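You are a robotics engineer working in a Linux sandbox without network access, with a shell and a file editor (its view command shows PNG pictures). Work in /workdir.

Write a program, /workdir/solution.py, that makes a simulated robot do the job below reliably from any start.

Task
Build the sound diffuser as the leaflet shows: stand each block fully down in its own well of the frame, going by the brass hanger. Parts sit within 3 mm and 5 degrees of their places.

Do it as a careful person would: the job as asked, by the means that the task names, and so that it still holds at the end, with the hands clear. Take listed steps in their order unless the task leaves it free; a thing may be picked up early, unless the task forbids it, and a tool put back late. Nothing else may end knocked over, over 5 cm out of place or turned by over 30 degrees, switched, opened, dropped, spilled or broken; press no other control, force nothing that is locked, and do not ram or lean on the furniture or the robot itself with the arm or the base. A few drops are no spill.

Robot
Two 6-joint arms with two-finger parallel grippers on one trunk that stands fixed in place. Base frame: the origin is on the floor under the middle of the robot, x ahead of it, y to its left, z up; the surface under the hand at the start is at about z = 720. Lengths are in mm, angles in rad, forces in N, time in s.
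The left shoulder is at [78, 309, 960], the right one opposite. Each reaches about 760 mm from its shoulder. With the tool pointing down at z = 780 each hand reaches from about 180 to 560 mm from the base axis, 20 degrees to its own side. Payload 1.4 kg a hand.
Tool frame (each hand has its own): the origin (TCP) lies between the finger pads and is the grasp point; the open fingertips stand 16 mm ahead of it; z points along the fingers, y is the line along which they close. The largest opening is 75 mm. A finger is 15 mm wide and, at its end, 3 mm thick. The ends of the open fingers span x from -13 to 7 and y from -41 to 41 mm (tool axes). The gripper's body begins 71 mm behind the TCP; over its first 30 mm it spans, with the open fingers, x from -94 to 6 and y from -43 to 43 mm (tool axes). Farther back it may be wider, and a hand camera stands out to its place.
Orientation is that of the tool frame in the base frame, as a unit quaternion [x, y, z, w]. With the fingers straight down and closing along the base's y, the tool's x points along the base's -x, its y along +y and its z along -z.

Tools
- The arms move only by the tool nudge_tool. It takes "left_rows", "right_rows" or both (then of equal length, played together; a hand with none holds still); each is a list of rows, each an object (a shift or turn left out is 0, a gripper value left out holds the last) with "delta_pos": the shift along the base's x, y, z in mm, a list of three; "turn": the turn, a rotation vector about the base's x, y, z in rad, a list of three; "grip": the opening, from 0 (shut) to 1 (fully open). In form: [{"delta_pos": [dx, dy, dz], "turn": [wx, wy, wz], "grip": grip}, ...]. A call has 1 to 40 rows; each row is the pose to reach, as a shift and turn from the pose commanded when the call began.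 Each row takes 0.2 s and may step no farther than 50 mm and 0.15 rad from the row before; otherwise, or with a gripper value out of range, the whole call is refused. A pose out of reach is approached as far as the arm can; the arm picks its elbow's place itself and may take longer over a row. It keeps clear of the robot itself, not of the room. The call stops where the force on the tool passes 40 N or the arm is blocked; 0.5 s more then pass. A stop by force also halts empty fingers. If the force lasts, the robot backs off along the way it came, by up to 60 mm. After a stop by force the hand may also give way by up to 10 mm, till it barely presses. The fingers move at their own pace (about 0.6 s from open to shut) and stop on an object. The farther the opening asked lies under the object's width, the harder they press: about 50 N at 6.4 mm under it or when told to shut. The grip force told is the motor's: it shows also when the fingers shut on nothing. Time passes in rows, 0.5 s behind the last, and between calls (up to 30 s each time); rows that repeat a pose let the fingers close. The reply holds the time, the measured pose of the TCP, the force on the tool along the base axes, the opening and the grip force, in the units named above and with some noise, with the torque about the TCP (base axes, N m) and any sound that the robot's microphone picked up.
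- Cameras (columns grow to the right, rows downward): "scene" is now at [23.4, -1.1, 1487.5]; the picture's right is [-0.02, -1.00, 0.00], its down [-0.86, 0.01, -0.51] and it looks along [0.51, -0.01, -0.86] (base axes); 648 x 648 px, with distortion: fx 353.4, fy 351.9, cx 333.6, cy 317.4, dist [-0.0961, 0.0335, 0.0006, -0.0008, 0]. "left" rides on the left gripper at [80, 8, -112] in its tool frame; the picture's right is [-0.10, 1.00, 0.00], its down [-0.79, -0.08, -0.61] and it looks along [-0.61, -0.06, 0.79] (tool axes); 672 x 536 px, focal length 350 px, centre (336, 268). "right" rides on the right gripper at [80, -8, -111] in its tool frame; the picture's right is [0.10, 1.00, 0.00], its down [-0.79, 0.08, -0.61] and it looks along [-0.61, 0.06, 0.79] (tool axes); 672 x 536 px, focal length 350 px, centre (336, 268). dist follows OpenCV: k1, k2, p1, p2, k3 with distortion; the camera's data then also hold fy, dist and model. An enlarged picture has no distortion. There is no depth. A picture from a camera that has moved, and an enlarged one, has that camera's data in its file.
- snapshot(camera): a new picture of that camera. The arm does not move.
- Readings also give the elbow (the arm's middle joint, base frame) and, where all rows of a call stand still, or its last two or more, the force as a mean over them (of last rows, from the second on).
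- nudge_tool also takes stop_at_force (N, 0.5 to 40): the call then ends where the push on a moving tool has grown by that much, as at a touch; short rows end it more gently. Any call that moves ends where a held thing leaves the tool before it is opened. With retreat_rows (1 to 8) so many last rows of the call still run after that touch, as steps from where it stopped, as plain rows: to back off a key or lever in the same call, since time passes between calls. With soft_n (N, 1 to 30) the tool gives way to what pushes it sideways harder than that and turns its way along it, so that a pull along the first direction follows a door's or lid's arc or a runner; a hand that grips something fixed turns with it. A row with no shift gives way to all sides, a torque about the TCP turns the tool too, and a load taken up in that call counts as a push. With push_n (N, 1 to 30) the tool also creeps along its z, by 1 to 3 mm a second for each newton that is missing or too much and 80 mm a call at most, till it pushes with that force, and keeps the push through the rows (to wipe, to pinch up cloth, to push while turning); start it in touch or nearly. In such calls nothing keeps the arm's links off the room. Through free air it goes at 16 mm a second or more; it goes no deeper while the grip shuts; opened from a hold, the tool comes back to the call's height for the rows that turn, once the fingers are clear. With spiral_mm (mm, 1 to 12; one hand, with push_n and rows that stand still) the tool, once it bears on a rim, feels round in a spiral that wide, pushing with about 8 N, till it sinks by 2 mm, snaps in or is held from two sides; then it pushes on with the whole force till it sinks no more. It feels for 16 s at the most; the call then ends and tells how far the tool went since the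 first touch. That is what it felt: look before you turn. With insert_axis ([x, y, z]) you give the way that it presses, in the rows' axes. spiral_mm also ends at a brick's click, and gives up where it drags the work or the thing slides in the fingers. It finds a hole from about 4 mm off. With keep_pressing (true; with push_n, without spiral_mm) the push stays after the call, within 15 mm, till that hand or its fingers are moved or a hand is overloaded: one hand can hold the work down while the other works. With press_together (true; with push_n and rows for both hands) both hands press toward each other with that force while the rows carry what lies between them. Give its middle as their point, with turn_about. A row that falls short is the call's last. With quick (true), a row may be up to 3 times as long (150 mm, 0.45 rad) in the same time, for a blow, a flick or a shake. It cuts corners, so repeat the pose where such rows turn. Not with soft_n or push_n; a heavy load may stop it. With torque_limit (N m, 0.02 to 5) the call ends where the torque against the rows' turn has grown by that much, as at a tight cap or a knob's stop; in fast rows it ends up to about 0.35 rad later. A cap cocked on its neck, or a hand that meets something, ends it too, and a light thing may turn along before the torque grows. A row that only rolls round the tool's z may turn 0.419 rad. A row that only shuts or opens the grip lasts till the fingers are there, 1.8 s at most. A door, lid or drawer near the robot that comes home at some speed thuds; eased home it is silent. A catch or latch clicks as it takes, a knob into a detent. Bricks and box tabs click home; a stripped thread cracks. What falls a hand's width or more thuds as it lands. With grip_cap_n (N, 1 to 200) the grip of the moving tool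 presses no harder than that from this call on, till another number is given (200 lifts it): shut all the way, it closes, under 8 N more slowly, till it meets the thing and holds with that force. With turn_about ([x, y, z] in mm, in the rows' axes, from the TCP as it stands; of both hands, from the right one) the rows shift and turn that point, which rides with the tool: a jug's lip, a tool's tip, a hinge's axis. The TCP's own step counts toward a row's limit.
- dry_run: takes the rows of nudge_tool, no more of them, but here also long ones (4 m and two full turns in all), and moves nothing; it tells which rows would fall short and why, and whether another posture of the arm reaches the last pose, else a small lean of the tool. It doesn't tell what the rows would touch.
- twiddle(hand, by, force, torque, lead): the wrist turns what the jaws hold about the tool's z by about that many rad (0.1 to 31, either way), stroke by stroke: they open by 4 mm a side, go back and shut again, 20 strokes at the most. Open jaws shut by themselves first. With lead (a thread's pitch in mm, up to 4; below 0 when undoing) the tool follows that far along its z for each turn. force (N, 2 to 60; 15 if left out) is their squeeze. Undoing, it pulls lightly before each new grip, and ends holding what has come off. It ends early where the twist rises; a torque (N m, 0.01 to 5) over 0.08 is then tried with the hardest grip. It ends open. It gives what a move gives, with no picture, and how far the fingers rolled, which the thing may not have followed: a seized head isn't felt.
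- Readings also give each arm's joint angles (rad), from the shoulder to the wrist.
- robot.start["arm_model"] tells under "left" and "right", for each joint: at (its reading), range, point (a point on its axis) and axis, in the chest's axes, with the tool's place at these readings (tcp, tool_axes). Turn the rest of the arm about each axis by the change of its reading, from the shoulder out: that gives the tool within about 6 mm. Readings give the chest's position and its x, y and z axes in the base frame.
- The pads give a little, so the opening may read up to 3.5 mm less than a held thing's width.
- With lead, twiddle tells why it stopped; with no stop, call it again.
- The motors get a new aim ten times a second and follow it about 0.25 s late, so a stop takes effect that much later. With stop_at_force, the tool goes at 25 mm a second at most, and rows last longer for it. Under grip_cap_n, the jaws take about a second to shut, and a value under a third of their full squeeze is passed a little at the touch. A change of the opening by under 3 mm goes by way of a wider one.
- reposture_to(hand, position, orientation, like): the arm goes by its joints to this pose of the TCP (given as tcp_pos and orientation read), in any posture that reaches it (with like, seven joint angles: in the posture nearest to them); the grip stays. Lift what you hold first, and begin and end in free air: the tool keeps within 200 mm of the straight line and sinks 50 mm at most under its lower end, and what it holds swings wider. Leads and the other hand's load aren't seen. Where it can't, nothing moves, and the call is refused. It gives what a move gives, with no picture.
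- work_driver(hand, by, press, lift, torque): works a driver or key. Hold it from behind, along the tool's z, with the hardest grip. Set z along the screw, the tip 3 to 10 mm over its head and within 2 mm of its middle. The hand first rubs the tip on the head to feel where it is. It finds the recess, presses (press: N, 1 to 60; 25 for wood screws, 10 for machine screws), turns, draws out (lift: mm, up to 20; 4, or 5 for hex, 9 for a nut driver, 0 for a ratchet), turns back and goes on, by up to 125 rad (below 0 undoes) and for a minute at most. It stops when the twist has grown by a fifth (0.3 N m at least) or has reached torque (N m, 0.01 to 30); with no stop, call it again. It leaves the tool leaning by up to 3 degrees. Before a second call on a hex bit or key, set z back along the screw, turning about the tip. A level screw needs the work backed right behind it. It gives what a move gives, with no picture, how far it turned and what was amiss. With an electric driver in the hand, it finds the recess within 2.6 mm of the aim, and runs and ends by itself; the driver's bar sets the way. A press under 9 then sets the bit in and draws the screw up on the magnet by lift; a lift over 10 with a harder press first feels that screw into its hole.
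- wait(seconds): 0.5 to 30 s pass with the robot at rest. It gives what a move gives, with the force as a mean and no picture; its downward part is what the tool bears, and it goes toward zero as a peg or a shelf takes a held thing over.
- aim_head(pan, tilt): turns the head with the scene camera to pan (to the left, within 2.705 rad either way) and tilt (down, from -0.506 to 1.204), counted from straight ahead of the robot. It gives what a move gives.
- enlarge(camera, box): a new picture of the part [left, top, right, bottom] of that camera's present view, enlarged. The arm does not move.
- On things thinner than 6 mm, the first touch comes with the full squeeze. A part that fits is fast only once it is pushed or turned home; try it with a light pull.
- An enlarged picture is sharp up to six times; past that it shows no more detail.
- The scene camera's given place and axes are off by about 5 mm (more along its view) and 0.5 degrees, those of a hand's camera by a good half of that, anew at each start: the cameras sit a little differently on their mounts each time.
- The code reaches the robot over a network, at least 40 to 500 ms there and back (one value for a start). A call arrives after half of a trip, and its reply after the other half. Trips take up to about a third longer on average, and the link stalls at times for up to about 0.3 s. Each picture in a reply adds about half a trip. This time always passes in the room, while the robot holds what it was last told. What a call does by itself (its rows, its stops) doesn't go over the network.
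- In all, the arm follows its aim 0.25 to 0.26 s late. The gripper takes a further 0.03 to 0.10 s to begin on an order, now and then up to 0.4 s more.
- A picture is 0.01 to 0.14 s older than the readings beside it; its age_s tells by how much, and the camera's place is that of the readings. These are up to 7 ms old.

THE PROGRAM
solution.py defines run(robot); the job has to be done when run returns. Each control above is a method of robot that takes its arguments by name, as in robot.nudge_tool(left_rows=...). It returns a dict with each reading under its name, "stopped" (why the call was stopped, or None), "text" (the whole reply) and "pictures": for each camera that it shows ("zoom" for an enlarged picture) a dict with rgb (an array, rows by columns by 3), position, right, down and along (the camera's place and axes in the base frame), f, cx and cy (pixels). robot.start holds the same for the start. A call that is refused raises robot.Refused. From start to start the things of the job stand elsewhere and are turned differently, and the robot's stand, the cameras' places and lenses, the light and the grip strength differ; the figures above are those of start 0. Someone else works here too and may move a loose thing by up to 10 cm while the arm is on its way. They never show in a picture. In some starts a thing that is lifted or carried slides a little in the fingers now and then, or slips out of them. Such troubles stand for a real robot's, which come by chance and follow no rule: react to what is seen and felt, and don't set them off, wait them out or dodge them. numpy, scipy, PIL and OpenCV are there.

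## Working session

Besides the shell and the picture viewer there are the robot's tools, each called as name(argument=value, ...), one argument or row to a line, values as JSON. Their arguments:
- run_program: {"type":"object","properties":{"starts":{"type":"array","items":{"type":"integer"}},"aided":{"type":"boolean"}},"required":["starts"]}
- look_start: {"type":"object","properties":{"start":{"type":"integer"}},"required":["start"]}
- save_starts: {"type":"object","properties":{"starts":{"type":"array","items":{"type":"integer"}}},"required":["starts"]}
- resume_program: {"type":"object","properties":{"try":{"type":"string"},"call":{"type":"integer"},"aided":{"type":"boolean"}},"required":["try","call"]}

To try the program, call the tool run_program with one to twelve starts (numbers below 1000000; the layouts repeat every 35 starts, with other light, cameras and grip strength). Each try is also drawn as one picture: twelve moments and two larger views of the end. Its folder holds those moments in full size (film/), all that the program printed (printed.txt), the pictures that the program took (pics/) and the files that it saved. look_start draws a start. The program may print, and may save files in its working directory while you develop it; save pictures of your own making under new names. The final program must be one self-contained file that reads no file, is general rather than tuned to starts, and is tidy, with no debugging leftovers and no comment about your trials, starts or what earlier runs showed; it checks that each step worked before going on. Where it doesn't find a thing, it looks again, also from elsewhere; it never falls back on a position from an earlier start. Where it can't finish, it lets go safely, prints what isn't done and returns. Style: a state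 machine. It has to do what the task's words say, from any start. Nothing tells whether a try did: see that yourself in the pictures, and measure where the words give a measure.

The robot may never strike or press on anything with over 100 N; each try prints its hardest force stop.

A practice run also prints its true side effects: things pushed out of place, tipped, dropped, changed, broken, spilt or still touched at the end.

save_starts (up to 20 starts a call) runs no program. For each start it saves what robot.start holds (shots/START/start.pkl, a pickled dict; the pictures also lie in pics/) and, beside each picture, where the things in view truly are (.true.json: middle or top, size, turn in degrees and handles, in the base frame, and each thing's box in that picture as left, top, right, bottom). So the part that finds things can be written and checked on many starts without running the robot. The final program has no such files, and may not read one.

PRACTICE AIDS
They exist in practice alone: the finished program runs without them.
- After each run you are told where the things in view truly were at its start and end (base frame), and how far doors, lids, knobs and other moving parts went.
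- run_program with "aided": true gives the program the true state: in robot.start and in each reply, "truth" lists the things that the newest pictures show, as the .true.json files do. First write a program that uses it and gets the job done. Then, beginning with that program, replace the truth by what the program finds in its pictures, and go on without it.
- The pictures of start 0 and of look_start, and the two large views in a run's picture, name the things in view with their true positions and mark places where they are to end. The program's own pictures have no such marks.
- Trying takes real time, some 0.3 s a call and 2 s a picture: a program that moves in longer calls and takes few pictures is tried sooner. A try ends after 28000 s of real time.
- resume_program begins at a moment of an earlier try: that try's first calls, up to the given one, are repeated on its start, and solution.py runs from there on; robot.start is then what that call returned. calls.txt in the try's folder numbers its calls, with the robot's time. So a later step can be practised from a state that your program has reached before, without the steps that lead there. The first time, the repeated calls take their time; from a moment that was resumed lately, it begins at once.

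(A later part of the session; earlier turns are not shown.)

```bash
cd /workdir && ls && wc -l src/* && cat src/f_arm.py
```

```text
dev
pics
runs
shots
solution.py
src
start0
  106 src/a_base.py
  174 src/b_things.py
  311 src/c_vision.py
  157 src/d_robot.py
  256 src/e_scene.py
  269 src/f_arm.py
  338 src/g_plan.py
  414 src/z_job.py
 2025 total


# ---------------------------------------------------------------- moving and looking

class ToolError:
    """What the hand camera has taught about how far the tool truly lies from its reading (a Kalman filter)."""

    PASSING = 9  # so many of the first parts stand for play, and last only while the arm keeps its place

    def __init__(self, linkage, reading):
        self.linkage = linkage
        count = self.basis(reading).shape[1]
        self.mean, self.covariance = np.zeros(count), np.eye(count)

    def basis(self, reading):
        """The twist of the tool for one standard deviation of each source of error."""
        angles, points, axes = self.linkage.solve(reading)
        joints, tcp = self.linkage.jacobian(reading) * DEG, reading[:3, 3]
        return np.hstack([
            joints * (0.16, 0.13, 0.13, 0.13, 0.1, 0.1), twists(tcp, 0.7 * np.eye(3)),
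            joints * (0.5, 0.5, 0.5, 2.6, 1.6, 2.8),
            joints * 0.25 * (angles - (0, 0.6, 1.3, 1.0, 1.57, 0)),
            joints[:, 1:4] * 0.3 * length((points[4] - points[1:4])[:, :2]) / 400,
            twists(points[0], 6 * np.eye(3), (0.5 * DEG * X, 0.5 * DEG * Y)),
            twists(tcp, (*unit(np.diff(points[1:5], axis=0)), 1.6 * axes[1])),
            twists(tcp, 0.7 * reading[:3, :3].T, 0.25 * DEG * reading[:3, :3].T)])

    def true_pose(self, reading):
        return motions((self.basis(reading) @ self.mean)[None], reading[:3, 3])[0] @ reading

    def reading_for(self, true_pose):
        reading = true_pose
        for _ in range(3):
            reading = true_pose @ inverse(self.true_pose(reading)) @ reading
        return reading

    def freedom(self, reading):
        basis = self.basis(reading)
        return np.linalg.cholesky(basis @ self.covariance @ basis.T)

    def learn(self, reading, state, covariance):
        """Takes over the outcome of a fit that was made with this freedom."""
        gain = np.linalg.solve(self.freedom(reading), self.basis(reading) @ self.covariance).T
        self.mean = self.mean + gain @ state
        self.covariance = self.covariance - gain @ (np.eye(6) - covariance) @ gain.T

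    def loosen(self, distance):
        keep = np.where(np.arange(len(self.mean)) < self.PASSING, 0.97 * np.exp(-distance / 150), 1)
        self.mean = keep * self.mean
        self.covariance = np.outer(keep, keep) * self.covariance + np.diag(1 - keep ** 2)


class Arm:
    """One arm with its gripper and camera. Poses given to it and taken from it are true ones, not readings."""

    def __init__(self, robot, hand):
        self.robot, self.hand = robot, hand
        self.linkage, self.gripper = Linkage(hand, robot.start), Gripper(SIDE[hand])
        self.read(robot.start)
        self.command = self.reading
        self.error = ToolError(self.linkage, self.reading)
        self.mount = inverse(self.reading) @ camera_pose(robot.start["pictures"][hand])
        self.mounts, self.table = [], None
        self.load, self.grasp = None, None  # the held block, and the tool's pose in that block's axes
        self.grasp_known = False
        self.setbacks = []  # tool poses at which a step came to nothing

    def read(self, reply):
        self.reading = pose(Rotation.from_quat(reply[f"{self.hand}_orientation"]).as_matrix(),
                            reply[f"{self.hand}_tcp_pos"])
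        self.force = np.array(reply[f"{self.hand}_ft_force"])
        self.opening = reply[f"{self.hand}_opening"]

    @property
    def pose(self):
        return self.error.true_pose(self.reading)

    def reaches(self, tool):
        return self.linkage.room(self.error.reading_for(tool)) > 0.04

    def setbacks_at(self, tools):
        """How many steps came to nothing at about a tool pose, or at each of several."""
        return sum((np.abs(tools - setback) < (0.3, 0.3, 0.3, 20)).all(axis=(-2, -1)) for setback in self.setbacks)

    def drawn_in(self, tool):
        """A pose brought nearer to the shoulder, if it needs that to be in reach."""
        inward = unit((self.linkage.base - tool[:3, 3]) * (1, 1, 0))
        nearer = (shifted(tool, inward * distance) for distance in range(0, 100, 5))
        return next(filter(self.reaches, nearer), tool)

    def send(self, commands, opening=None, **options):
        """Plays commanded poses as rows; gives the reason if that was stopped."""
        rows = []
        for command in commands:
            shift, turn = difference(self.command, command)
            rows.append({"delta_pos": shift.tolist(), "turn": turn.tolist()})
            if opening is not None:
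                rows[-1]["grip"] = float(np.clip(opening / FULL_OPENING, 0, 1))
        before = self.reading
        reply = self.robot.nudge_tool(**{f"{self.hand}_rows": rows}, **options)
        self.read(reply)
        note_move(self, reply, commands) #DBG
        self.error.loosen(length(difference(before, self.reading)[0]))
        if self.load:
            self.load.pose = self.pose @ inverse(self.grasp)
        if reply["stopped"]:
            way = np.concatenate([between(start, end, np.linspace(0, 1, 30))
                                  for start, end in zip([self.command, *commands], commands)])
            self.command = way[length((way - self.reading)[:, :3] * (30, 30, 30, 1)).sum(axis=1).argmin()]
        else:
            self.command = commands[-1]
        return reply["stopped"]

    def move(self, *waypoints, step=30.0, trim=0.6, **options):
        """Goes in straight lines through the waypoints; gives the reason if it was stopped.

        The arm comes to rest off its command. trim is the share of that which later moves make up for.
        """
        commands = [self.command]
        for waypoint in waypoints:
            start, end = commands[-1], self.error.reading_for(waypoint)
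            shift, turn = difference(*between(start, end, (0.45, 0.55)))
            count = int(10 * max(length(shift) / step, length(turn) / 0.11)) + 1
            commands.extend(between(start, end, np.arange(1, count + 1) / count))
        commands = commands[1:] + commands[-1:]
        for first in range(0, len(commands), 40):
            stopped = self.send(commands[first:first + 40], **options)
            if stopped:
                return stopped
        self.command = between(self.command, self.reading, [trim])[0]
        return None

    def grip(self, opening):
        self.send([self.command], opening)

    def feels_block(self):
        return abs(self.opening - BLOCK_WIDTH) < 4.5

    def take(self, block):
        self.load, self.grasp = block, inverse(block.pose) @ self.pose
        block.held, block.well = True, None

    def let_go(self, opening):
        if self.load:
            self.load.held = False
        self.load, self.grasp_known = None, False
        self.grip(opening)

    def picture(self, points=None):
        """A picture from the hand camera, enlarged around the points if any are given."""
        if points is None:
            data = self.robot.snapshot(camera=self.hand)["pictures"][self.hand]
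        else:
            lens = self.robot.start["pictures"][self.hand]
            data = enlarged(self.robot, self.hand, lens, to_local(self.pose @ self.mount, points))
        picture = Picture(data, self.table)
        picture.pose = self.pose @ self.mount
        hulls = [to_world(self.pose, hull) for hull in self.gripper.hulls(self.opening, camera=False)]
        picture.block_out(hulls, picture.focal / 100)
        return picture

    def look(self, scene, subject, points=None):
        """Corrects the tool's pose, its load's and the things' by a new picture, above all the subject's.

        Gives the picture and, for each thing in it, how well it is borne out.
        """
        picture, things = self.picture(points), scene.things
        note_before(self, scene, subject, picture) #DBG
        standing = [thing for thing in things if thing is not self.load]
        tool = [picture] + [self.load] * bool(self.load), self.error.freedom(self.reading)
        rough = Fit([picture], things, [tool, scene.freedom_of(subject)])
        rough.search(picture, standing, 1.6)
        found = rough.state
        rough.reset()
        others = [scene.freedom_of(thing) for thing in standing if thing is not subject]
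        fit = Fit([picture], things, [tool, scene.freedom_of(subject), *others])
        fit.set(np.r_[found, fit.state[len(found):]])
        fit.refine((9, 6, 4, 3, 2), standing)
        seen = {thing: Evidence(picture, thing, things) for thing in standing}
        if sum(seen[thing].hits for thing in standing if seen[thing].share > 0.55) >= 20:
            self.error.learn(self.reading, fit.state[:6], fit.covariance[:6, :6])
        else:
            fit.reset()
        if self.load:
            self.find_load(picture, things)
            seen[self.load] = Evidence(picture, self.load, things)
        note_look(self, scene, subject, picture, fit, seen) #DBG
        return picture, {thing: seen[thing].share for thing in things if seen[thing].count >= 15}

    def find_load(self, picture, things):
        """Finds how the held block sits between the fingers. It is taken to have slid only on clear signs."""
        load, before, tcp, axes = self.load, self.load.pose, self.pose[:3, 3], self.pose[:3, :3].T
        slide = twists(tcp, axes * [[2], [0.7], [2]], axes * [[0.7], [2.5], [0.7]] * DEG)

        def settle(place, freedom, reaches):
            load.pose = place
            Fit([picture], things, [([load], freedom)]).refine(reaches, [load])
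            seen, move = Evidence(picture, load, things), load.pose @ inverse(before)
            far = length(to_world(move, tcp) - tcp) / 10 + length(turn_of(move[:3, :3])) / (3 * DEG)
            return seen.merit - far, seen.count - seen.hits + far / 2, load.pose

        wide = (14, 9, 6, 4, 3)
        merit, lacking, place = settle(before, *((0.2 * slide, wide[2:]) if self.grasp_known else (slide, wide)))
        self.grasp_known = True
        if lacking > 5:
            swung = motions(np.outer(range(-40, 41, 5), twists(tcp, turns=[DEG * axes[1]])), tcp) @ place
            starts = sweep(picture, load, things, swung, 40, 2, axes[::2])
            found = [settle(start, 1.5 * slide, wide) for start in [place, *starts]]
            better = [entry for entry in found if entry[0] > merit + 6 and entry[1] < lacking - 4]
            note("slid?", merit, lacking, max(better or found, key=lambda entry: entry[0])[:2]) #DBG
            if better:
                place, self.grasp_known = max(better, key=lambda entry: entry[0])[2], False
                note("SLID", d6(before, place)) #DBG
        load.pose = place
        self.take(load)

    def calibrate_camera(self):
        """Learns how the camera shows the table, and its place from where it sees the open fingers."""
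        picture = Picture(self.robot.snapshot(camera=self.hand)["pictures"][self.hand])
        self.table = picture.table
        mount = find_mount(picture, self.mount, self.opening)
        if mount is not None:
            self.mounts.append(mount[:3, 3])
            self.mount = pose(mount[:3, :3], np.median(self.mounts, axis=0))


def enlarged(robot, camera, lens, points):
    """The data of an enlarged picture that holds some points, given in the camera's axes."""
    matrix = np.array([[lens["f"], 0, lens["cx"]], [0, lens.get("fy", lens["f"]), lens["cy"]], [0, 0, 1]])
    rays = np.clip(points / np.maximum(points[:, 2:], 1e-3), -1.5, 1.5)
    pixels = cv2.projectPoints(np.c_[rays[:, :2], np.ones(len(rays))], np.zeros(3), np.zeros(3), matrix,
                               np.array(lens.get("dist", np.zeros(5))))[0][:, 0]
    size = np.array(lens["rgb"].shape[1::-1])
    low, high = np.clip([pixels.min(axis=0), pixels.max(axis=0)], 0, size)
    half = size / 2 * np.clip(((high - low) / size).max(), 1 / 6, 1)
    middle = np.clip((low + high) / 2, half, size - half)
    return robot.enlarge(camera=camera, box=np.r_[middle - half, middle + half].tolist())["pictures"]["zoom"]


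class Head:
    """The head camera."""

    FOCAL = 1000.0

    def __init__(self, robot):
        self.robot = robot
        self.correction = np.eye(4)
        self.aim()

    def aim(self, pan=-0.1, tilt=0.98):
        self.robot.aim_head(pan=pan, tilt=tilt)
        self.lens = self.robot.snapshot(camera="scene")["pictures"]["scene"]

    def overview(self):
        """A sharp picture of the table, joined from three enlarged parts."""
        corners = grid((-0.31, 0.31), (-0.31, 0.31), [1])
        tiles = [enlarged(self.robot, "scene", self.lens, corners + across * X) for across in (-0.5, 0, 0.5)]
        picture = Picture(joined(tiles, self.FOCAL))
        picture.pose = picture.pose @ self.correction
        return picture

    def calibrate(self, picture, scene):
        """Corrects the camera's height and tilt by the known sizes of the things."""
        camera = twists(picture.centre, [10 * Z], (0.5 * DEG * X, 0.5 * DEG * Y))
        things = [([thing], thing.freedom(15, 2 * DEG, 3 * (thing is not scene.frame))) for thing in scene.things]
        given = picture.pose
        Fit([picture], scene.things, [([picture], camera), *things]).refine((3, 2, 2))
        self.correction = self.correction @ inverse(given) @ picture.pose
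        note("head", d6(given, picture.pose)) #DBG
```

```bash
cd /workdir && cat src/g_plan.py
```

```text
# ---------------------------------------------------------------- planning

SAFE_LEVEL = TABLE_Z + 135  # above everything that stands on the table or in the frame
BETWEEN_ARMS = np.array([350.0, 0.0, TABLE_Z])
RELEASE_OPENING = BLOCK_WIDTH + 9
RUN_UP = 18.0  # how far from a block the fingertips start a push
MOST_SLACK = 2.0
EXTRA_TRANSFER = 2.5  # the cost of handling a block once more
EASY = 6.0  # a transfer that costs less is made without looking for a way to ease it
SYMMETRIES = np.array([turn @ pose(turned(flip * X)) for flip in (0, np.pi) for turn in QUARTER_TURNS])


def clearance(tools, points, obstacles, enough=30.0):
    """For each tool pose, the least distance from some points of the tool to the obstacles."""
    placed = at_each(tools, points)
    gaps = np.full(placed.shape[:2], enough)
    for box in obstacles:
        reach = length(box.half) + enough
        near = placed[..., 2] < box.top() + enough
        for axis in (0, 1):
            near &= np.abs(placed[..., axis] - box.centre[axis]) < reach
        gaps[near] = np.minimum(gaps[near], box.distance(placed[near]))
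    return gaps.min(axis=1)


def shortfall(values, wanted, least):
    """A cost that grows from 0 to 1 as values fall from wanted to least, and is endless below that."""
    return np.where(values < least, np.inf, np.maximum(wanted - values, 0) / (wanted - least))


def bulk(arm):
    """Points on the hand and on what it holds, in tool axes."""
    points = arm.gripper.points(arm.opening if arm.load else FULL_OPENING)
    return np.r_[points, to_local(arm.pose, arm.load.surface(12))] if arm.load else points


def raised(arm, tool, level):
    """A tool pose, lifted until no part of the hand or its load is below a level."""
    return shifted(tool, max(0.0, level - to_world(tool, bulk(arm))[:, 2].min()) * Z)


def drawn_off(arm, tool, level):
    """A tool pose, moved up along the flats of the fingers until no part of the hand is below a level."""
    up = Z - tool[2, 1] * tool[:3, 1]
    return shifted(tool, up / up[2] * (raised(arm, tool, level) - tool)[2, 3])


def route(arm, goal, obstacles, lowest):
    """Waypoints up, across and down to a goal, no higher than the obstacles call for."""
    gap = 30 if arm.load else 20
    for level in np.arange(lowest, SAFE_LEVEL + 100, 8):
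        ends = [arm.drawn_in(raised(arm, tool, level)) for tool in (arm.pose, goal)]
        if clearance(between(*ends, np.linspace(0, 1, 40)), bulk(arm), [TABLE_WITH_TRAYS, *obstacles]).min() >= gap:
            break
    return [*ends, goal]


def best_view(arm, points, things, swing=0):
    """The high tool pose whose camera sees most of some points, and which of them it sees.

    Among equally good ones it has the points in the middle and its heading swung by so many degrees from outward.
    """
    options = grid(range(-80, 81, 10), range(-100, 101, 20), (-15, 0, 15, 30), range(250, 650, 25), (55, 130))
    azimuth, turn, lean, radius, height = options.T
    tools = np.tile(np.eye(4), (len(options), 1, 1))
    tools[:, :3, :3] = Rotation.from_euler("ZY", np.c_[azimuth + turn, -lean] * DEG).as_matrix() @ TOOL_DOWN
    tools[:, :2, 3] = arm.linkage.base[:2] + radius[:, None] * np.c_[np.cos(azimuth * DEG), np.sin(azimuth * DEG)]
    tools[:, 2, 3] = SAFE_LEVEL + height
    x, y, _ = at_each(tools, np.concatenate(arm.gripper.hulls(FULL_OPENING))).T
    usable = (arm.linkage.room(tools) > 0.15) & ((200 < x) & (x < 690) & (np.abs(y - 150 * arm.linkage.side) < 450)).all(0)
    tools, costs = tools[usable], (np.abs(turn - swing) / 1000 + np.abs(lean - 15) / 1000 + height / 2000)[usable]
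    cameras = tools @ arm.mount
    right, down, depth = np.moveaxis((points - cameras[:, None, :3, 3]) @ cameras[:, :3, :3], -1, 0)
    off_middle = np.maximum(np.abs(right) / 0.8, np.abs(down + 0.33 * depth) / 0.33) / np.maximum(depth, 1)
    seen = (off_middle < 1) & (depth < 550)
    for thing in things:
        seen &= ~thing.hides(cameras[:, None, :3, 3], points, 2)
    best = ((seen * (1 - 0.2 * off_middle ** 2)).mean(axis=1) * (1 - costs)).argmax()
    return tools[best], seen[best]


def grasps_of(block):
    """Tool poses, in a block's axes, that take it near its upper end or in its middle, with their costs."""
    depths = sorted({5.0, 8.0, 13.0, 20.0, block.half[2]})
    leans, depths, offsets = grid(np.arange(-90, 90, 5) * DEG, depths, (-9, 0, 9)).T
    tools = np.array([pose(tool_axes(0, lean), (offset, 0, block.half[2] - depth))
                      for lean, depth, offset in zip(leans, depths, offsets)])
    return tools, 1.2 * ((np.minimum(depths, 32) - 20) / 15) ** 2 + 0.08 * np.abs(offsets)


def strain(arm, tools, slack):
    """The cost of each tool pose for the arm's joints, and of the setbacks that it has had there."""
    above = tools + np.outer(np.r_[Z, 0], (0, 0, 0, 70))
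    room = np.minimum(arm.linkage.room(tools), arm.linkage.room(above))
    return (2 * shortfall(room, 0.24, 0.1 - 0.02 * slack) ** 2 + 0.15 * arm.linkage.angles(tools)[..., 5] ** 2
            + 1.5 * arm.setbacks_at(tools))


class Berth:
    """A pose in which a block stands or could stand. With slack, the hand may come so much nearer to things."""

    def __init__(self, block, place, obstacles, well=None, slack=0.0):
        self.box, self.obstacles, self.well, self.slack = Box(place, 2 * block.half), obstacles, well, slack

    def serve(self, arm, grasps):
        """For each grasp: the cost of serving the berth with it in the best way, and the block's pose for that."""
        places = self.box.pose @ SYMMETRIES
        tools = places[:, None] @ grasps
        leans = np.arcsin(np.clip(-tools[..., 2, 0], -1, 1)) / DEG
        costs = strain(arm, tools, self.slack) + ((leans - 12) / 36) ** 2
        if self.well:
            costs += (np.maximum(leans - 42, 0) / 10) ** 2
        costs[(tools[..., 2, 2] > -0.2) | (np.abs(tools[..., 2, 1]) > 0.72)] = np.inf
        usable = np.isfinite(costs)
        costs[usable] += self.crowding(arm.gripper, tools[usable], RELEASE_OPENING if self.well else BLOCK_WIDTH)[0]
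        return costs.min(axis=0), places[costs.argmin(axis=0)]

    def crowding(self, gripper, tools, opening):
        """The cost of what is near the hand at each tool pose, and how far above it the fingers have to let go."""
        fingers = gripper.fingers(opening)
        gaps, drops = clearance(tools, fingers, self.obstacles), np.zeros(len(tools))
        if self.well:
            tools = tools.copy()
            for _ in range(6):
                tight = gaps < 1.5
                drops[tight] += 2
                tools[tight, 2, 3] += 2
                gaps[tight] = clearance(tools[tight], fingers, self.obstacles, 2.0)
            costs = 0.6 * shortfall(-drops, 0, -8 - self.slack)
        else:
            lowest = at_each(tools, fingers)[..., 2].min(axis=1)
            costs = 3 * shortfall(gaps, 18, 4.5 - self.slack) ** 2
            costs += shortfall(lowest, TABLE_Z + TRAY_RIM + 4, min(self.box.bottom(), TABLE_Z + TRAY_FLOOR) + 3)
        floor = at_each(tools, gripper.body)[..., 2].min(axis=1) - TABLE_Z - TRAY_RIM + 4
        body_gaps = np.minimum(clearance(tools, gripper.body, [ROBOT_BODY, *self.obstacles]), floor)
        return costs + 2 * shortfall(body_gaps, 22, 6 - self.slack) ** 2, drops

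    def is_free(self):
        """Whether the block can come down into this place."""
        column = np.array([shifted(self.box.pose, height * Z) for height in (0, 40, 80)])
        loose = [thing for thing in self.obstacles if isinstance(thing, Block) and thing.well in (None, self.well)]
        return clearance(column, to_local(self.box.pose, self.box.surface(10)), loose).min() > 3


@dataclasses.dataclass
class Transfer:
    """An arm takes a block from one pose to another. grasp is the tool's pose in the block's axes.

    With a push, the shut fingers start at grasp and shove the block by that shift.
    """

    arm: Arm
    block: Block
    grasp: np.ndarray
    source: np.ndarray
    target: np.ndarray
    cost: float
    well: tuple = None
    push: np.ndarray = None


def cheapest(transfers):
    return min(filter(None, transfers), key=lambda transfer: transfer.cost, default=None)


def followed_by(first, second):
    """The first of two transfers at the cost of both, if both can be made."""
    return first and second and dataclasses.replace(first, cost=first.cost + second.cost + EXTRA_TRANSFER)


class Planner:
    """Finds transfers for one block, as if the ignored thing were gone."""

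    def __init__(self, arms, scene, block, ignored=None, slack=0.0):
        self.arms, self.scene, self.block, self.slack = arms, scene, block, slack
        self.obstacles = [thing for thing in scene.things if thing not in (block, ignored)]
        self.grasps, self.grasp_costs = grasps_of(block)
        self.source, self.served = self.berth(block.pose), {}

    def berth(self, place, well=None):
        return Berth(self.block, place, self.obstacles, well, self.slack)

    def serve(self, berth, arm):
        if (berth, arm) not in self.served:
            self.served[berth, arm] = berth.serve(arm, self.grasps)
        return self.served[berth, arm]

    def least_cost(self, berth):
        return min(self.serve(berth, arm)[0].min() for arm in self.arms)

    def link(self, source, target):
        """The best transfer between two berths, if there is one."""
        holder = next((arm for arm in self.arms if arm.load is self.block), None)
        if holder and source is self.source:
            (cost,), (place,) = target.serve(holder, holder.grasp[None])
            usable = np.isfinite(cost) and holder.reaches(place @ holder.grasp)
            return Transfer(holder, self.block, holder.grasp, None, place, cost, target.well) if usable else None
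        found = []
        for arm in self.arms:
            take_costs, sources = self.serve(source, arm)
            if np.isinf(take_costs).all():
                continue
            put_costs, targets = self.serve(target, arm)
            costs = take_costs + put_costs + self.grasp_costs
            for k in np.argsort(costs)[:min(30, np.isfinite(costs).sum())]:
                grasp, places = self.grasps[k], (sources[k], targets[k])
                if all(arm.reaches(shifted(place @ grasp, lift * Z)) for place in places for lift in (0, 50)):
                    found.append(Transfer(arm, self.block, grasp, *places, costs[k], target.well))
                    break
        return cheapest(found)

    def spots(self, near, count):
        """Some roomy places on the bare table, well apart and as near to a point as may be."""
        spots = self.scene.bare_spots
        room = np.min([thing.distance(spots + 20 * Z) for thing in self.obstacles], axis=0)
        costs = length((spots - near)[:, :2]) + 150 * shortfall(room, 110, 58)
        for _ in range(count):
            if np.isinf(costs).all():
                return
            spot = spots[costs.argmin()]
            costs[length(spots - spot) < 70] = np.inf
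            yield spot

    def resting(self, spot, rotation):
        return self.berth(pose(rotation, spot + np.abs(rotation[2]) @ self.block.half * Z))

    def standing(self, near, count):
        return [self.resting(spot, turned(yaw * DEG * Z)) for spot in self.spots(near, count) for yaw in (0, 45)]

    def by_way_of(self, berth, onward):
        """The transfer to a berth from which one of the onward berths can be served, at the cost of both."""
        first = self.link(self.source, berth)
        return first and followed_by(first, cheapest(self.link(berth, target) for target in onward))

    def to_place(self, place):
        return self.link(self.source, self.berth(place)) if self.berth(place).is_free() else None

    def to_well(self, well):
        """Takes the block into a well or, if that is too hard, to a place on the table from which it is easier."""
        seat = self.berth(self.scene.frame.seat(well, self.block.colour), well)
        if not seat.is_free():
            return None
        direct = self.link(self.source, seat)
        if self.block.held or direct and direct.cost < 2 + EXTRA_TRANSFER:
            return direct
        if np.isinf(self.least_cost(self.source) + self.least_cost(seat)):
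            return None
        relays = [self.by_way_of(berth, [seat]) for berth in self.standing(BETWEEN_ARMS, 3)]
        stood_up = self.stand_up()
        return cheapest([direct, *relays, stood_up and dataclasses.replace(stood_up, cost=stood_up.cost + EASY)])

    def stand_up(self):
        """Stands a lying block on the table, or else lays it where an arm can do so."""
        if self.block.tilt() < 30 * DEG:
            return None
        moves = []
        for arm in self.arms:
            for spot in self.spots(arm.linkage.base + (250, -130 * arm.linkage.side, 0), 2):
                offset = spot - arm.linkage.base
                outward = turned(np.arctan2(offset[1], offset[0]) * Z)
                # A squat block may be let go on its edge: it settles on its end.
                leans = (0, 20 * DEG) if self.block.half[2] < self.block.half[0] else (0,)
                berths = [self.resting(spot, outward @ turned(lean * Y)) for lean in leans]
                moves += [self.link(self.source, berth) for berth in berths]
                moves.append(self.by_way_of(self.resting(spot, outward @ turned(90 * DEG * Y)), berths))
        return cheapest(moves)

    def aside(self):
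        """Takes the block to a place where it is in nobody's way."""
        berths = [berth for arm in self.arms
                  for berth in self.standing(arm.linkage.base + (270, -130 * arm.linkage.side, 0), 2)
                  if self.block.held or length(berth.box.centre - self.block.centre) > 60]
        return cheapest(self.link(self.source, berth) for berth in berths) or self.stand_up()

    def shove(self):
        """Pushes a block that no hand can take, so that it turns or comes away from what is near it."""
        block, moves = self.block, []
        first, second = np.argsort(np.abs(block.pose[2, :3]))[:2]
        inertia = (block.half[first] ** 2 + block.half[second] ** 2) / 3
        skin = to_local(block.pose, block.surface(10))
        least_gap = min(clearance(block.pose[None], skin, self.obstacles)[0] - 1, 3)
        for (across, along), sign, end, distance in itertools.product(
                ((first, second), (second, first)), (-1, 1), (-1, 0, 1), (25, 50)):
            inward, offset = sign * block.pose[:3, across], end * (block.half[along] - 10) * block.pose[:3, along]
            direction, share = unit(inward * (1, 1, 0)), distance / (offset @ offset + inertia)
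            place = pose(turned(0.8 * share * np.cross(offset, direction) * Z) @ block.pose[:3, :3],
                         block.centre + share * inertia * direction)
            if clearance(place[None], skin, self.obstacles)[0] < least_gap:
                continue
            arm, tool, cost = self.pusher(block.centre + offset - block.half[across] * inward, direction, distance)
            if np.isfinite(cost):
                cost += min(self.least_cost(self.berth(place)), 4 * EASY + length(place[:3, 3] - BETWEEN_ARMS) / 5)
                moves.append(Transfer(arm, block, inverse(block.pose) @ tool, block.pose, place, cost + distance / 50,
                                      push=(RUN_UP + distance) * direction))
        return cheapest(moves)

    def pusher(self, point, direction, distance):
        """The best arm and tool pose from which shut fingertips push a point of the block, and the cost."""
        options = grid(range(-120, 121, 15), range(-15, 61, 15)) * DEG
        tools = np.array([pose(tool_axes(*option), point - RUN_UP * direction) for option in options])
        tools = tools @ pose(position=-8 * Z)
        found = []
        for arm in self.arms:
            hand, costs = arm.gripper.points(0), np.abs(options[:, 1])
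            for lift in (0, 20, 40):
                lifted = pose(position=lift * Z) @ tools
                costs += shortfall(clearance(lifted, hand, [self.block, *self.obstacles]), RUN_UP - 5, 6) / 3
            for gone in (0, RUN_UP, RUN_UP + distance):
                pushing = pose(position=gone * direction) @ tools
                costs += (strain(arm, pushing, 0) + self.source.crowding(arm.gripper, pushing, 0)[0]) / 3
            found.append((arm, tools[costs.argmin()], costs.min()))
        return min(found, key=lambda entry: entry[2])


def next_transfer(arms, scene, wells, due, movable):
    """The transfer that does most for getting one of the due blocks into one of the wells, the first if it can be."""
    on_frame = [block for block in due if scene.frame.distance(block.foot()) < 5 or block.bottom() > TABLE_Z + 25]

    def filling(ignored=None, slack=0.0):
        planners = [Planner(arms, scene, block, ignored, slack) for block in on_frame or due if block is not ignored]
        return next(filter(None, (cheapest(planner.to_well(well) for planner in planners) for well in wells)), None)

    best = filling()
    if best and best.cost < EASY:
        return best
    needed = [*(on_frame or due), *(Box(scene.frame.mouth(well), (WELL_WIDTH, WELL_WIDTH, 200)) for well in wells)]
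    gaps = {block: min(box.distance(block.surface(10)).min() for box in needed if box is not block) for block in movable}
    near = sorted((block for block in movable if gaps[block] < 45), key=gaps.get)
    for block in near:
        eased = filling(ignored=block)
        if eased and (not best or eased.cost + EXTRA_TRANSFER < best.cost):
            best = cheapest([best, followed_by(Planner(arms, scene, block).aside(), eased)])
    return (best or filling(slack=MOST_SLACK)
            or cheapest(planner.shove() for planner in (Planner(arms, scene, block) for block in on_frame or due)
                        if not planner.block.well and not planner.aside())
            or next(filter(None, (Planner(arms, scene, block, slack=MOST_SLACK).aside() for block in near + due)), None))
```

```bash
cd /workdir && cat src/z_job.py
```

```text
# ---------------------------------------------------------------- the job

PARKED = {"left": pose(TOOL_DOWN, (300, 500, 960)), "right": pose(TOOL_DOWN, (270, -560, 960))}
GUARD_FORCE = 16.0
MOST_STEPS = 500

State = enum.Enum("State", "CLEAR SURVEY SEARCH CHOOSE CALIBRATE APPROACH GRASP SHOVE CARRY INSERT SET_DOWN RELEASE "
                           "RECOVER GIVE_UP DONE")


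class Job:
    """The state machine. Each state is the method of its name, and gives the next state."""

    def __init__(self, robot):
        self.robot = robot
        self.arms = [Arm(robot, hand) for hand in SIDE]
        self.head = Head(robot)
        self.scene = Scene()
        self.plan = None  # the colour for each well
        self.hanger_found = False
        self.sides_seen = np.zeros(4)  # how much of a hanger's place has been seen at each side of the frame
        self.suspects = []  # points where a missing block may be
        self.searched_for = None
        self.transfer = None

    def run(self):
        state, steps = State.CLEAR, 0
        while state is not State.DONE:
            note_state(self, state) #DBG
            steps += 1
            try:
                state = getattr(self, state.name.lower())()
            except self.robot.Refused as refusal:
                print(f"The robot refused a call: {refusal}")
                state, steps = State.DONE if state is State.GIVE_UP else State.CLEAR, steps + 20
            if steps > MOST_STEPS and state in (State.CLEAR, State.CHOOSE, State.CARRY):
                state = State.GIVE_UP

    # -------- what there is to do

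    @property
    def arm(self):
        return self.transfer.arm

    @property
    def block(self):
        return self.transfer.block

    @property
    def obstacles(self):
        return [thing for thing in self.scene.things if thing is not self.block]

    def holder(self):
        return next((arm for arm in self.arms if arm.load), None)

    def open_wells(self):
        """The wells that lack their block, in the leaflet's order and, within a step, from the back."""
        right = [block.well for block in self.scene.seated if block.colour == self.plan[block.well]]
        return sorted(set(WELLS) - set(right),
                      key=lambda well: (BLOCK_HEIGHT[self.plan[well]], -self.scene.frame.mouth(well)[0, 3]))

    def unknown(self):
        """The names of the things that have not been found."""
        if not self.scene.frame:
            return ["frame"]
        return (["leaflet's plan"] * (not self.plan) + ["hanger"] * (not self.hanger_found)
                + [f"{colour} block" for colour in self.scene.missing()])

    def read_directions(self, picture):
        """Takes from a picture what is still unknown of the leaflet's plan and of the hanger's side."""
        self.plan = self.plan or read_plan(picture)
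        if not self.hanger_found:
            seen, brass = self.scene.hanger_signs(picture).T
            note("hanger", seen, brass) #DBG
            self.sides_seen = np.maximum(self.sides_seen, seen)
            if brass.max() > 0.3 + np.sort(brass)[-2]:
                self.set_hanger(brass.argmax())

    def set_hanger(self, side):
        self.hanger_found = True
        self.scene.frame.pose = self.scene.frame.pose @ QUARTER_TURNS[side]
        for block in self.scene.seated:
            block.well = self.scene.frame.well_of(block)

    def hiding_places(self):
        """Groups of points to look at for what is unknown, the likeliest first."""
        frame = self.scene.frame
        if frame and not self.hanger_found:
            yield to_world(frame.pose @ QUARTER_TURNS[self.sides_seen.argmin()], HANGER)
        for point in self.suspects:
            yield point + grid((-30, 0, 30), (-30, 0, 30), (0, 30))
        for point in grid((650, 480, 310), (-150, 150, -450, 450), [TABLE_Z + 40]):
            yield point + grid(spaced(-80, 80, 40), spaced(-140, 140, 40), [0])

    def travel(self, arm, goal):
        """Takes a hand to a pose by a way that passes over everything; gives the reason if it was stopped."""
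        return arm.move(*route(arm, goal, [], SAFE_LEVEL), step=40)

    def park(self, arm):
        for _ in range(3):
            if length(difference(arm.pose, PARKED[arm.hand])[0]) > 30:
                self.travel(arm, PARKED[arm.hand])

    def set_back(self):
        """Remembers that the block could not be taken in this way, and starts over."""
        self.arm.setbacks.append(self.transfer.source @ self.transfer.grasp)
        return State.CLEAR

    # -------- states

    def clear(self):
        """Takes the hands up and out of the head camera's view."""
        for arm in self.arms:
            self.park(arm)
        return State.RECOVER if self.holder() and not self.holder().feels_block() else State.SURVEY

    def survey(self):
        """Finds everything afresh with the head camera."""
        picture, scene = self.head.overview(), self.scene
        note_before(None, scene, None, picture) #DBG
        before = scene.frame and scene.frame.pose
        scene.find_frame(picture)
        if scene.frame:
            scene.find_blocks(picture)
            if before is None:
                self.head.calibrate(picture, scene)
            elif length(difference(before, scene.frame.pose)[1]) > 20 * DEG:
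                self.hanger_found, self.sides_seen = False, np.zeros(4)
            self.read_directions(picture)
            self.suspects = [picture.on_plane(pixel, TABLE_Z + 40) for _, pixel in scene.unexplained(picture)]
        scene.bare_spots = bare_spots(picture)
        note_survey(self, picture) #DBG
        if not self.unknown():
            self.searched_for = None
        return State.SEARCH if self.unknown() not in ([], self.searched_for) else State.CHOOSE

    def search(self):
        """Looks from elsewhere for what the survey has not shown."""
        for picture in self.other_views():
            if self.scene.frame or self.scene.find_frame(picture):
                self.scene.add_blocks(picture)
                self.read_directions(picture)
            if not self.unknown():
                break
        if not self.hanger_found and (self.sides_seen > 0.5).sum() == 3:
            self.set_hanger(self.sides_seen.argmin())
        self.searched_for = self.unknown()
        self.head.aim()
        for arm in self.arms:
            self.park(arm)
        return State.CHOOSE

    def other_views(self):
        """Pictures with the head turned, and then from the free hands."""
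        for pan, tilt in ((-0.1, 0.75), (0.5, 1.0), (-0.7, 1.0)):
            self.head.aim(pan, tilt)
            yield self.head.overview()
        for points, arm in itertools.product(self.hiding_places(), reversed(self.arms)):
            tool, seen = best_view(arm, points, self.scene.things)
            if not arm.load and seen.mean() > 0.15:
                self.learn_arm(arm)
                self.travel(arm, tool)
                yield arm.look(self.scene, self.scene.frame)[0] if self.scene.frame else arm.picture()
                self.park(arm)

    def choose(self):
        """Decides on the next transfer."""
        if not (self.plan and self.hanger_found):
            return State.GIVE_UP
        if self.holder():
            return State.CARRY
        wells = self.open_wells()
        if not wells:
            return State.DONE
        colour = self.plan[wells[0]]
        movable = [block for block in self.scene.blocks if not block.well or block.well in wells]
        self.transfer = next_transfer(self.arms, self.scene, [well for well in wells if self.plan[well] == colour],
                                      [block for block in movable if block.colour == colour], movable)
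        if not self.transfer:
            return State.GIVE_UP
        note("plan", desc(self.transfer)) #DBG
        self.block.pose = self.transfer.source
        return State.APPROACH if self.arm.table else State.CALIBRATE

    def calibrate(self):
        """Before an arm's first transfer: learns how it is off its readings, then plans again with that."""
        self.learn_arm(self.arm)
        self.park(self.arm)
        return State.CHOOSE

    def learn_arm(self, arm):
        if arm.table:
            return
        arm.grip(FULL_OPENING)
        things = sorted(self.scene.things or [WORK_AREA], key=lambda thing: length(thing.centre - arm.linkage.base))
        for subjects, swing in ((things[:3], 0), ([self.scene.frame or WORK_AREA], -20), (things, 20)):
            points = np.concatenate([around(thing, 5) for thing in subjects])
            self.travel(arm, best_view(arm, points, [], swing * arm.linkage.side)[0])
            arm.calibrate_camera()
            if self.scene.frame:
                arm.look(self.scene, self.scene.frame)

    def looks_as_planned(self):
        """Looks whether the block to be taken and its neighbours are where the transfer expects them."""
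        arm, block = self.arm, self.block
        shares = arm.look(self.scene, block)[1]
        shift, turn = difference(self.transfer.source, block.pose)
        gone = [thing for thing in shares if shares[thing] < 0.15 and thing.distance(block.centre) < 180]
        if gone and not arm.setbacks_at(block.pose @ self.transfer.grasp):
            return False
        return shares.get(block, 1) > 0.45 and length(shift) < 15 and length(turn) < 12 * DEG

    def fly_over(self):
        """Takes the open hand to where it sees the block from above; tells whether all is as planned."""
        tool = self.block.pose @ self.transfer.grasp
        over = raised(self.arm, tool, max(SAFE_LEVEL - 10, self.block.top() + 40))
        back = tool[:3, 2] * (1, 1, 0) * (over - tool)[2, 3] * 0.7
        self.arm.grip(FULL_OPENING)
        return not self.travel(self.arm, self.arm.drawn_in(shifted(over, -back))) and self.looks_as_planned()

    def approach(self):
        """Brings the fingers just over the block, looking on the way whether it is still there."""
        arm, block, grasp = self.arm, self.block, self.transfer.grasp
        if not self.fly_over():
            return self.set_back()
        gap = clearance((block.pose @ grasp)[None], arm.gripper.fingers(BLOCK_WIDTH), self.obstacles)[0]
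        spare = np.clip(gap / 2, 3.5, 12)
        opening = BLOCK_WIDTH + 2 * spare if self.transfer.push is None else 0
        waypoints = route(arm, drawn_off(arm, block.pose @ grasp, block.top() + 10), self.obstacles, block.top() + 30)
        for _ in range(5):
            if arm.move(*waypoints, step=15, trim=0.8, opening=opening) or not self.looks_as_planned():
                break
            hover = drawn_off(arm, block.pose @ grasp, block.top() + 10)
            shift, turn = difference(arm.pose, hover)
            if abs(shift @ arm.pose[:3, 1]) < 0.4 * spare and length(shift[:2]) < 6 and length(turn) < 3 * DEG:
                return State.GRASP if self.transfer.push is None else State.SHOVE
            waypoints = [shifted(hover, 10 * Z), hover]
        return self.set_back()

    def shove(self):
        """Lowers the shut fingers beside the block and pushes it gently."""
        arm, push = self.arm, self.transfer.push
        start = self.block.pose @ self.transfer.grasp
        arm.move(start, step=8, trim=0.7, stop_at_force=GUARD_FORCE)
        if length(difference(arm.pose, start)[0]) < 8:
            arm.move(shifted(start, push), step=8, trim=0, stop_at_force=GUARD_FORCE)
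            arm.move(shifted(arm.pose, 4 * Z - 10 * unit(push)), trim=0)
        return self.set_back()

    def grasp(self):
        """Lowers the fingers around the block, shuts them and lifts it a little."""
        arm, block = self.arm, self.block
        tool = block.pose @ self.transfer.grasp
        for _ in range(2):
            if length(difference(arm.pose, tool)[0]) > 1.8:
                arm.move(tool, step=8, trim=0.7, stop_at_force=GUARD_FORCE)
        note("at grasp", d6(tool, arm.pose)) #DBG
        if length(difference(arm.pose, tool)[0]) > 7:
            return self.set_back()
        opening = arm.opening
        arm.grip(0)
        if not arm.feels_block():
            arm.let_go(opening)
            return self.set_back()
        block.pose = squeezed(block.pose, arm.pose)
        arm.take(block)
        arm.move(shifted(arm.pose, 20 * Z), step=10, trim=0)
        if not arm.feels_block():
            return State.RECOVER
        arm.look(self.scene, self.scene.frame, around(block, 25))
        return State.CARRY

    def carry(self):
        """Carries the block over its well or, if it cannot well go there as it is held, over the bare table."""
        arm, well, place = self.arm, self.transfer.well, self.transfer.target
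        planner = Planner(self.arms, self.scene, self.block, slack=MOST_SLACK)
        onward = planner.to_well(well) if well else planner.to_place(place)
        if not onward or onward.cost > 2 * EASY:
            onward = planner.aside() or onward
        if not onward:
            return State.GIVE_UP
        self.transfer = onward
        note("carry", desc(self.transfer)) #DBG
        stopped = arm.move(*route(arm, onward.target @ arm.grasp, self.obstacles, TABLE_Z + 40)[:2], step=25)
        if not arm.feels_block():
            return State.RECOVER
        shares = arm.look(self.scene, self.scene.frame)[1]
        near = [share for thing, share in shares.items() if thing.distance(onward.target[:3, 3]) < 120]
        changed = min(near, default=1) < 0.15 or onward.well and shares.get(self.scene.frame, 1) < 0.6
        if stopped or changed and not arm.setbacks_at(onward.target @ arm.grasp):
            arm.setbacks.append(onward.target @ arm.grasp)
            return State.CLEAR
        if not arm.grasp_known:
            return State.CARRY
        return State.INSERT if onward.well else State.SET_DOWN

    def over_well(self, height):
        """The tool's pose for the held block's foot at a height over its well's mouth."""
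        seats = self.scene.frame.seat(self.transfer.well, self.block.colour) @ SYMMETRIES
        seat = max(seats, key=lambda seat: np.trace(seat[:3, :3].T @ self.transfer.target[:3, :3]))
        return shifted(seat, (WELL_DEPTH + height) * Z) @ self.arm.grasp

    def foot_over_well(self):
        """Looks where the held block's foot is, in the axes of its well's mouth; None if the view is amiss."""
        mouth = self.scene.frame.mouth(self.transfer.well)
        points = np.r_[around(self.block, 5), to_world(mouth, grid((-70, 70), (-70, 70), [0]))]
        shares = self.arm.look(self.scene, self.scene.frame, points)[1]
        marks = [shares[thing] for thing in (self.scene.frame, *self.scene.seated) if thing in shares]
        if shares.get(self.block, 1) < 0.35 or max(marks, default=1) < 0.55:
            return None
        return to_local(self.scene.frame.mouth(self.transfer.well), self.block.foot())

    def insert(self):
        """Lines the block up with its well by sight, and lowers it until it is as deep as the fingers allow."""
        arm, frame = self.arm, self.scene.frame
        mouth = frame.mouth(self.transfer.well)[:3, 3]
        gate = max(thing.top() for thing in (frame, *self.scene.seated) if thing.distance(mouth) < 50) - frame.top()
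        seat = Berth(self.block, self.transfer.target, self.obstacles, self.transfer.well)
        heights, from_above = [gate + 12], [gate + 22, gate + 12]
        for attempt in range(16):
            # Coming down the same way each time makes the joints lag the same way, so that can be trimmed out.
            arm.move(*map(self.over_well, heights), step=8, trim=0.85 * (heights[-1] > 0), stop_at_force=GUARD_FORCE)
            if not arm.feels_block():
                return State.RECOVER
            foot = self.foot_over_well()
            if foot is None or not arm.grasp_known:
                break
            drop = seat.crowding(arm.gripper, self.over_well(-WELL_DEPTH)[None], RELEASE_OPENING)[1][0]
            deepest = drop - WELL_DEPTH
            off, askew = np.abs(foot[:2]).max(), length(difference(arm.pose, self.over_well(0))[1])
            if heights[-1] < 0 and foot[2] < -4 and askew < 3.5 * DEG:
                if foot[2] < min(deepest + 4, -7):
                    return State.RELEASE
                heights = [deepest] if heights[-1] > deepest else from_above
            elif foot[2] > max(gate, 7):
                heights = [gate + 4, 3] if off < 6 and askew < 4 * DEG else from_above
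            elif heights[-1] < 0:
                arm.move(shifted(arm.pose, (gate + 12 - foot[2]) * Z), step=10, trim=0)
                heights = from_above
            elif off < 1.3 + 0.07 * attempt and askew < 2 * DEG:
                heights = [max(deepest, -9)]
            else:
                heights = [13, 3]
        else:
            arm.setbacks += [self.over_well(-WELL_DEPTH)] * 3
        arm.setbacks.append(self.over_well(-WELL_DEPTH))
        arm.move(shifted(arm.pose, 20 * Z), step=10, trim=0)
        return State.CLEAR if foot is None else State.CARRY

    def set_down(self):
        """Lowers the block until it touches the table."""
        arm, target = self.arm, self.transfer.target
        arm.move(shifted(target, 14 * Z) @ arm.grasp, step=15, trim=0.8)
        for _ in range(2):
            if arm.feels_block() and self.block.bottom() > TABLE_Z + 4:
                arm.move(shifted(target, -4 * Z) @ arm.grasp, step=3, trim=0, stop_at_force=10)
        return State.RELEASE if arm.feels_block() else State.RECOVER

    def release(self):
        """Lets go, draws the fingers off and looks how the block stands."""
        arm, block = self.arm, self.block
        note("release", self.scene.height_in_well(block), arm.force) #DBG
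        arm.let_go(RELEASE_OPENING if self.transfer.well else FULL_OPENING)
        arm.move(raised(arm, arm.pose, block.top() + 8), step=10, trim=0)
        if self.transfer.well:
            block.pose, block.well = self.scene.frame.seat(self.transfer.well, block.colour), self.transfer.well
            if arm.look(self.scene, block)[1].get(block, 1) < 0.6 or not self.scene.frame.well_of(block):
                block.pose, block.well = shifted(block.pose, 6 * Z), None
                if arm.look(self.scene, block)[1].get(block, 0) < 0.6:
                    self.scene.blocks.remove(block)
                block.well = self.scene.frame.well_of(block)
        return State.CLEAR

    def recover(self):
        """The block has left the fingers: rises, and has it looked for."""
        self.scene.blocks.remove(self.block)
        self.arm.let_go(RELEASE_OPENING)
        return State.CLEAR

    def give_up(self):
        """Puts down what is held, takes the hands away and tells what isn't done."""
        arm = self.holder()
        if arm:
            arm.move(shifted(arm.pose, (TABLE_Z - arm.load.bottom()) * Z), step=5, trim=0, stop_at_force=12)
            arm.let_go(RELEASE_OPENING)
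        if self.unknown():
            print("Not found:", ", ".join(self.unknown()))
        if self.plan and self.hanger_found:
            undone = [self.plan[well] for well in self.open_wells()]
            print("Not done: these blocks are not fully down in their wells:", ", ".join(undone))
        else:
            print("Not done: the blocks could not be given their wells.")
        for arm in self.arms:
            self.park(arm)
        return State.DONE


def around(box, margin):
    """The corners of a box that is larger by a margin."""
    return Box(box.pose, 2 * (box.half + margin)).corners()


def squeezed(place, tool):
    """A block's pose once the shutting fingers have centred it and turned its faces to their pads."""
    closing = tool[:3, 1]
    face = max([*place[:3, :2].T, *-place[:3, :2].T], key=lambda normal: normal @ closing)
    centre = place[:3, 3] - closing * (closing @ (place - tool)[:3, 3])
    return pose(turned(np.cross(face, closing)) @ place[:3, :3], centre)


def run(robot):
    Job(robot).run()
```

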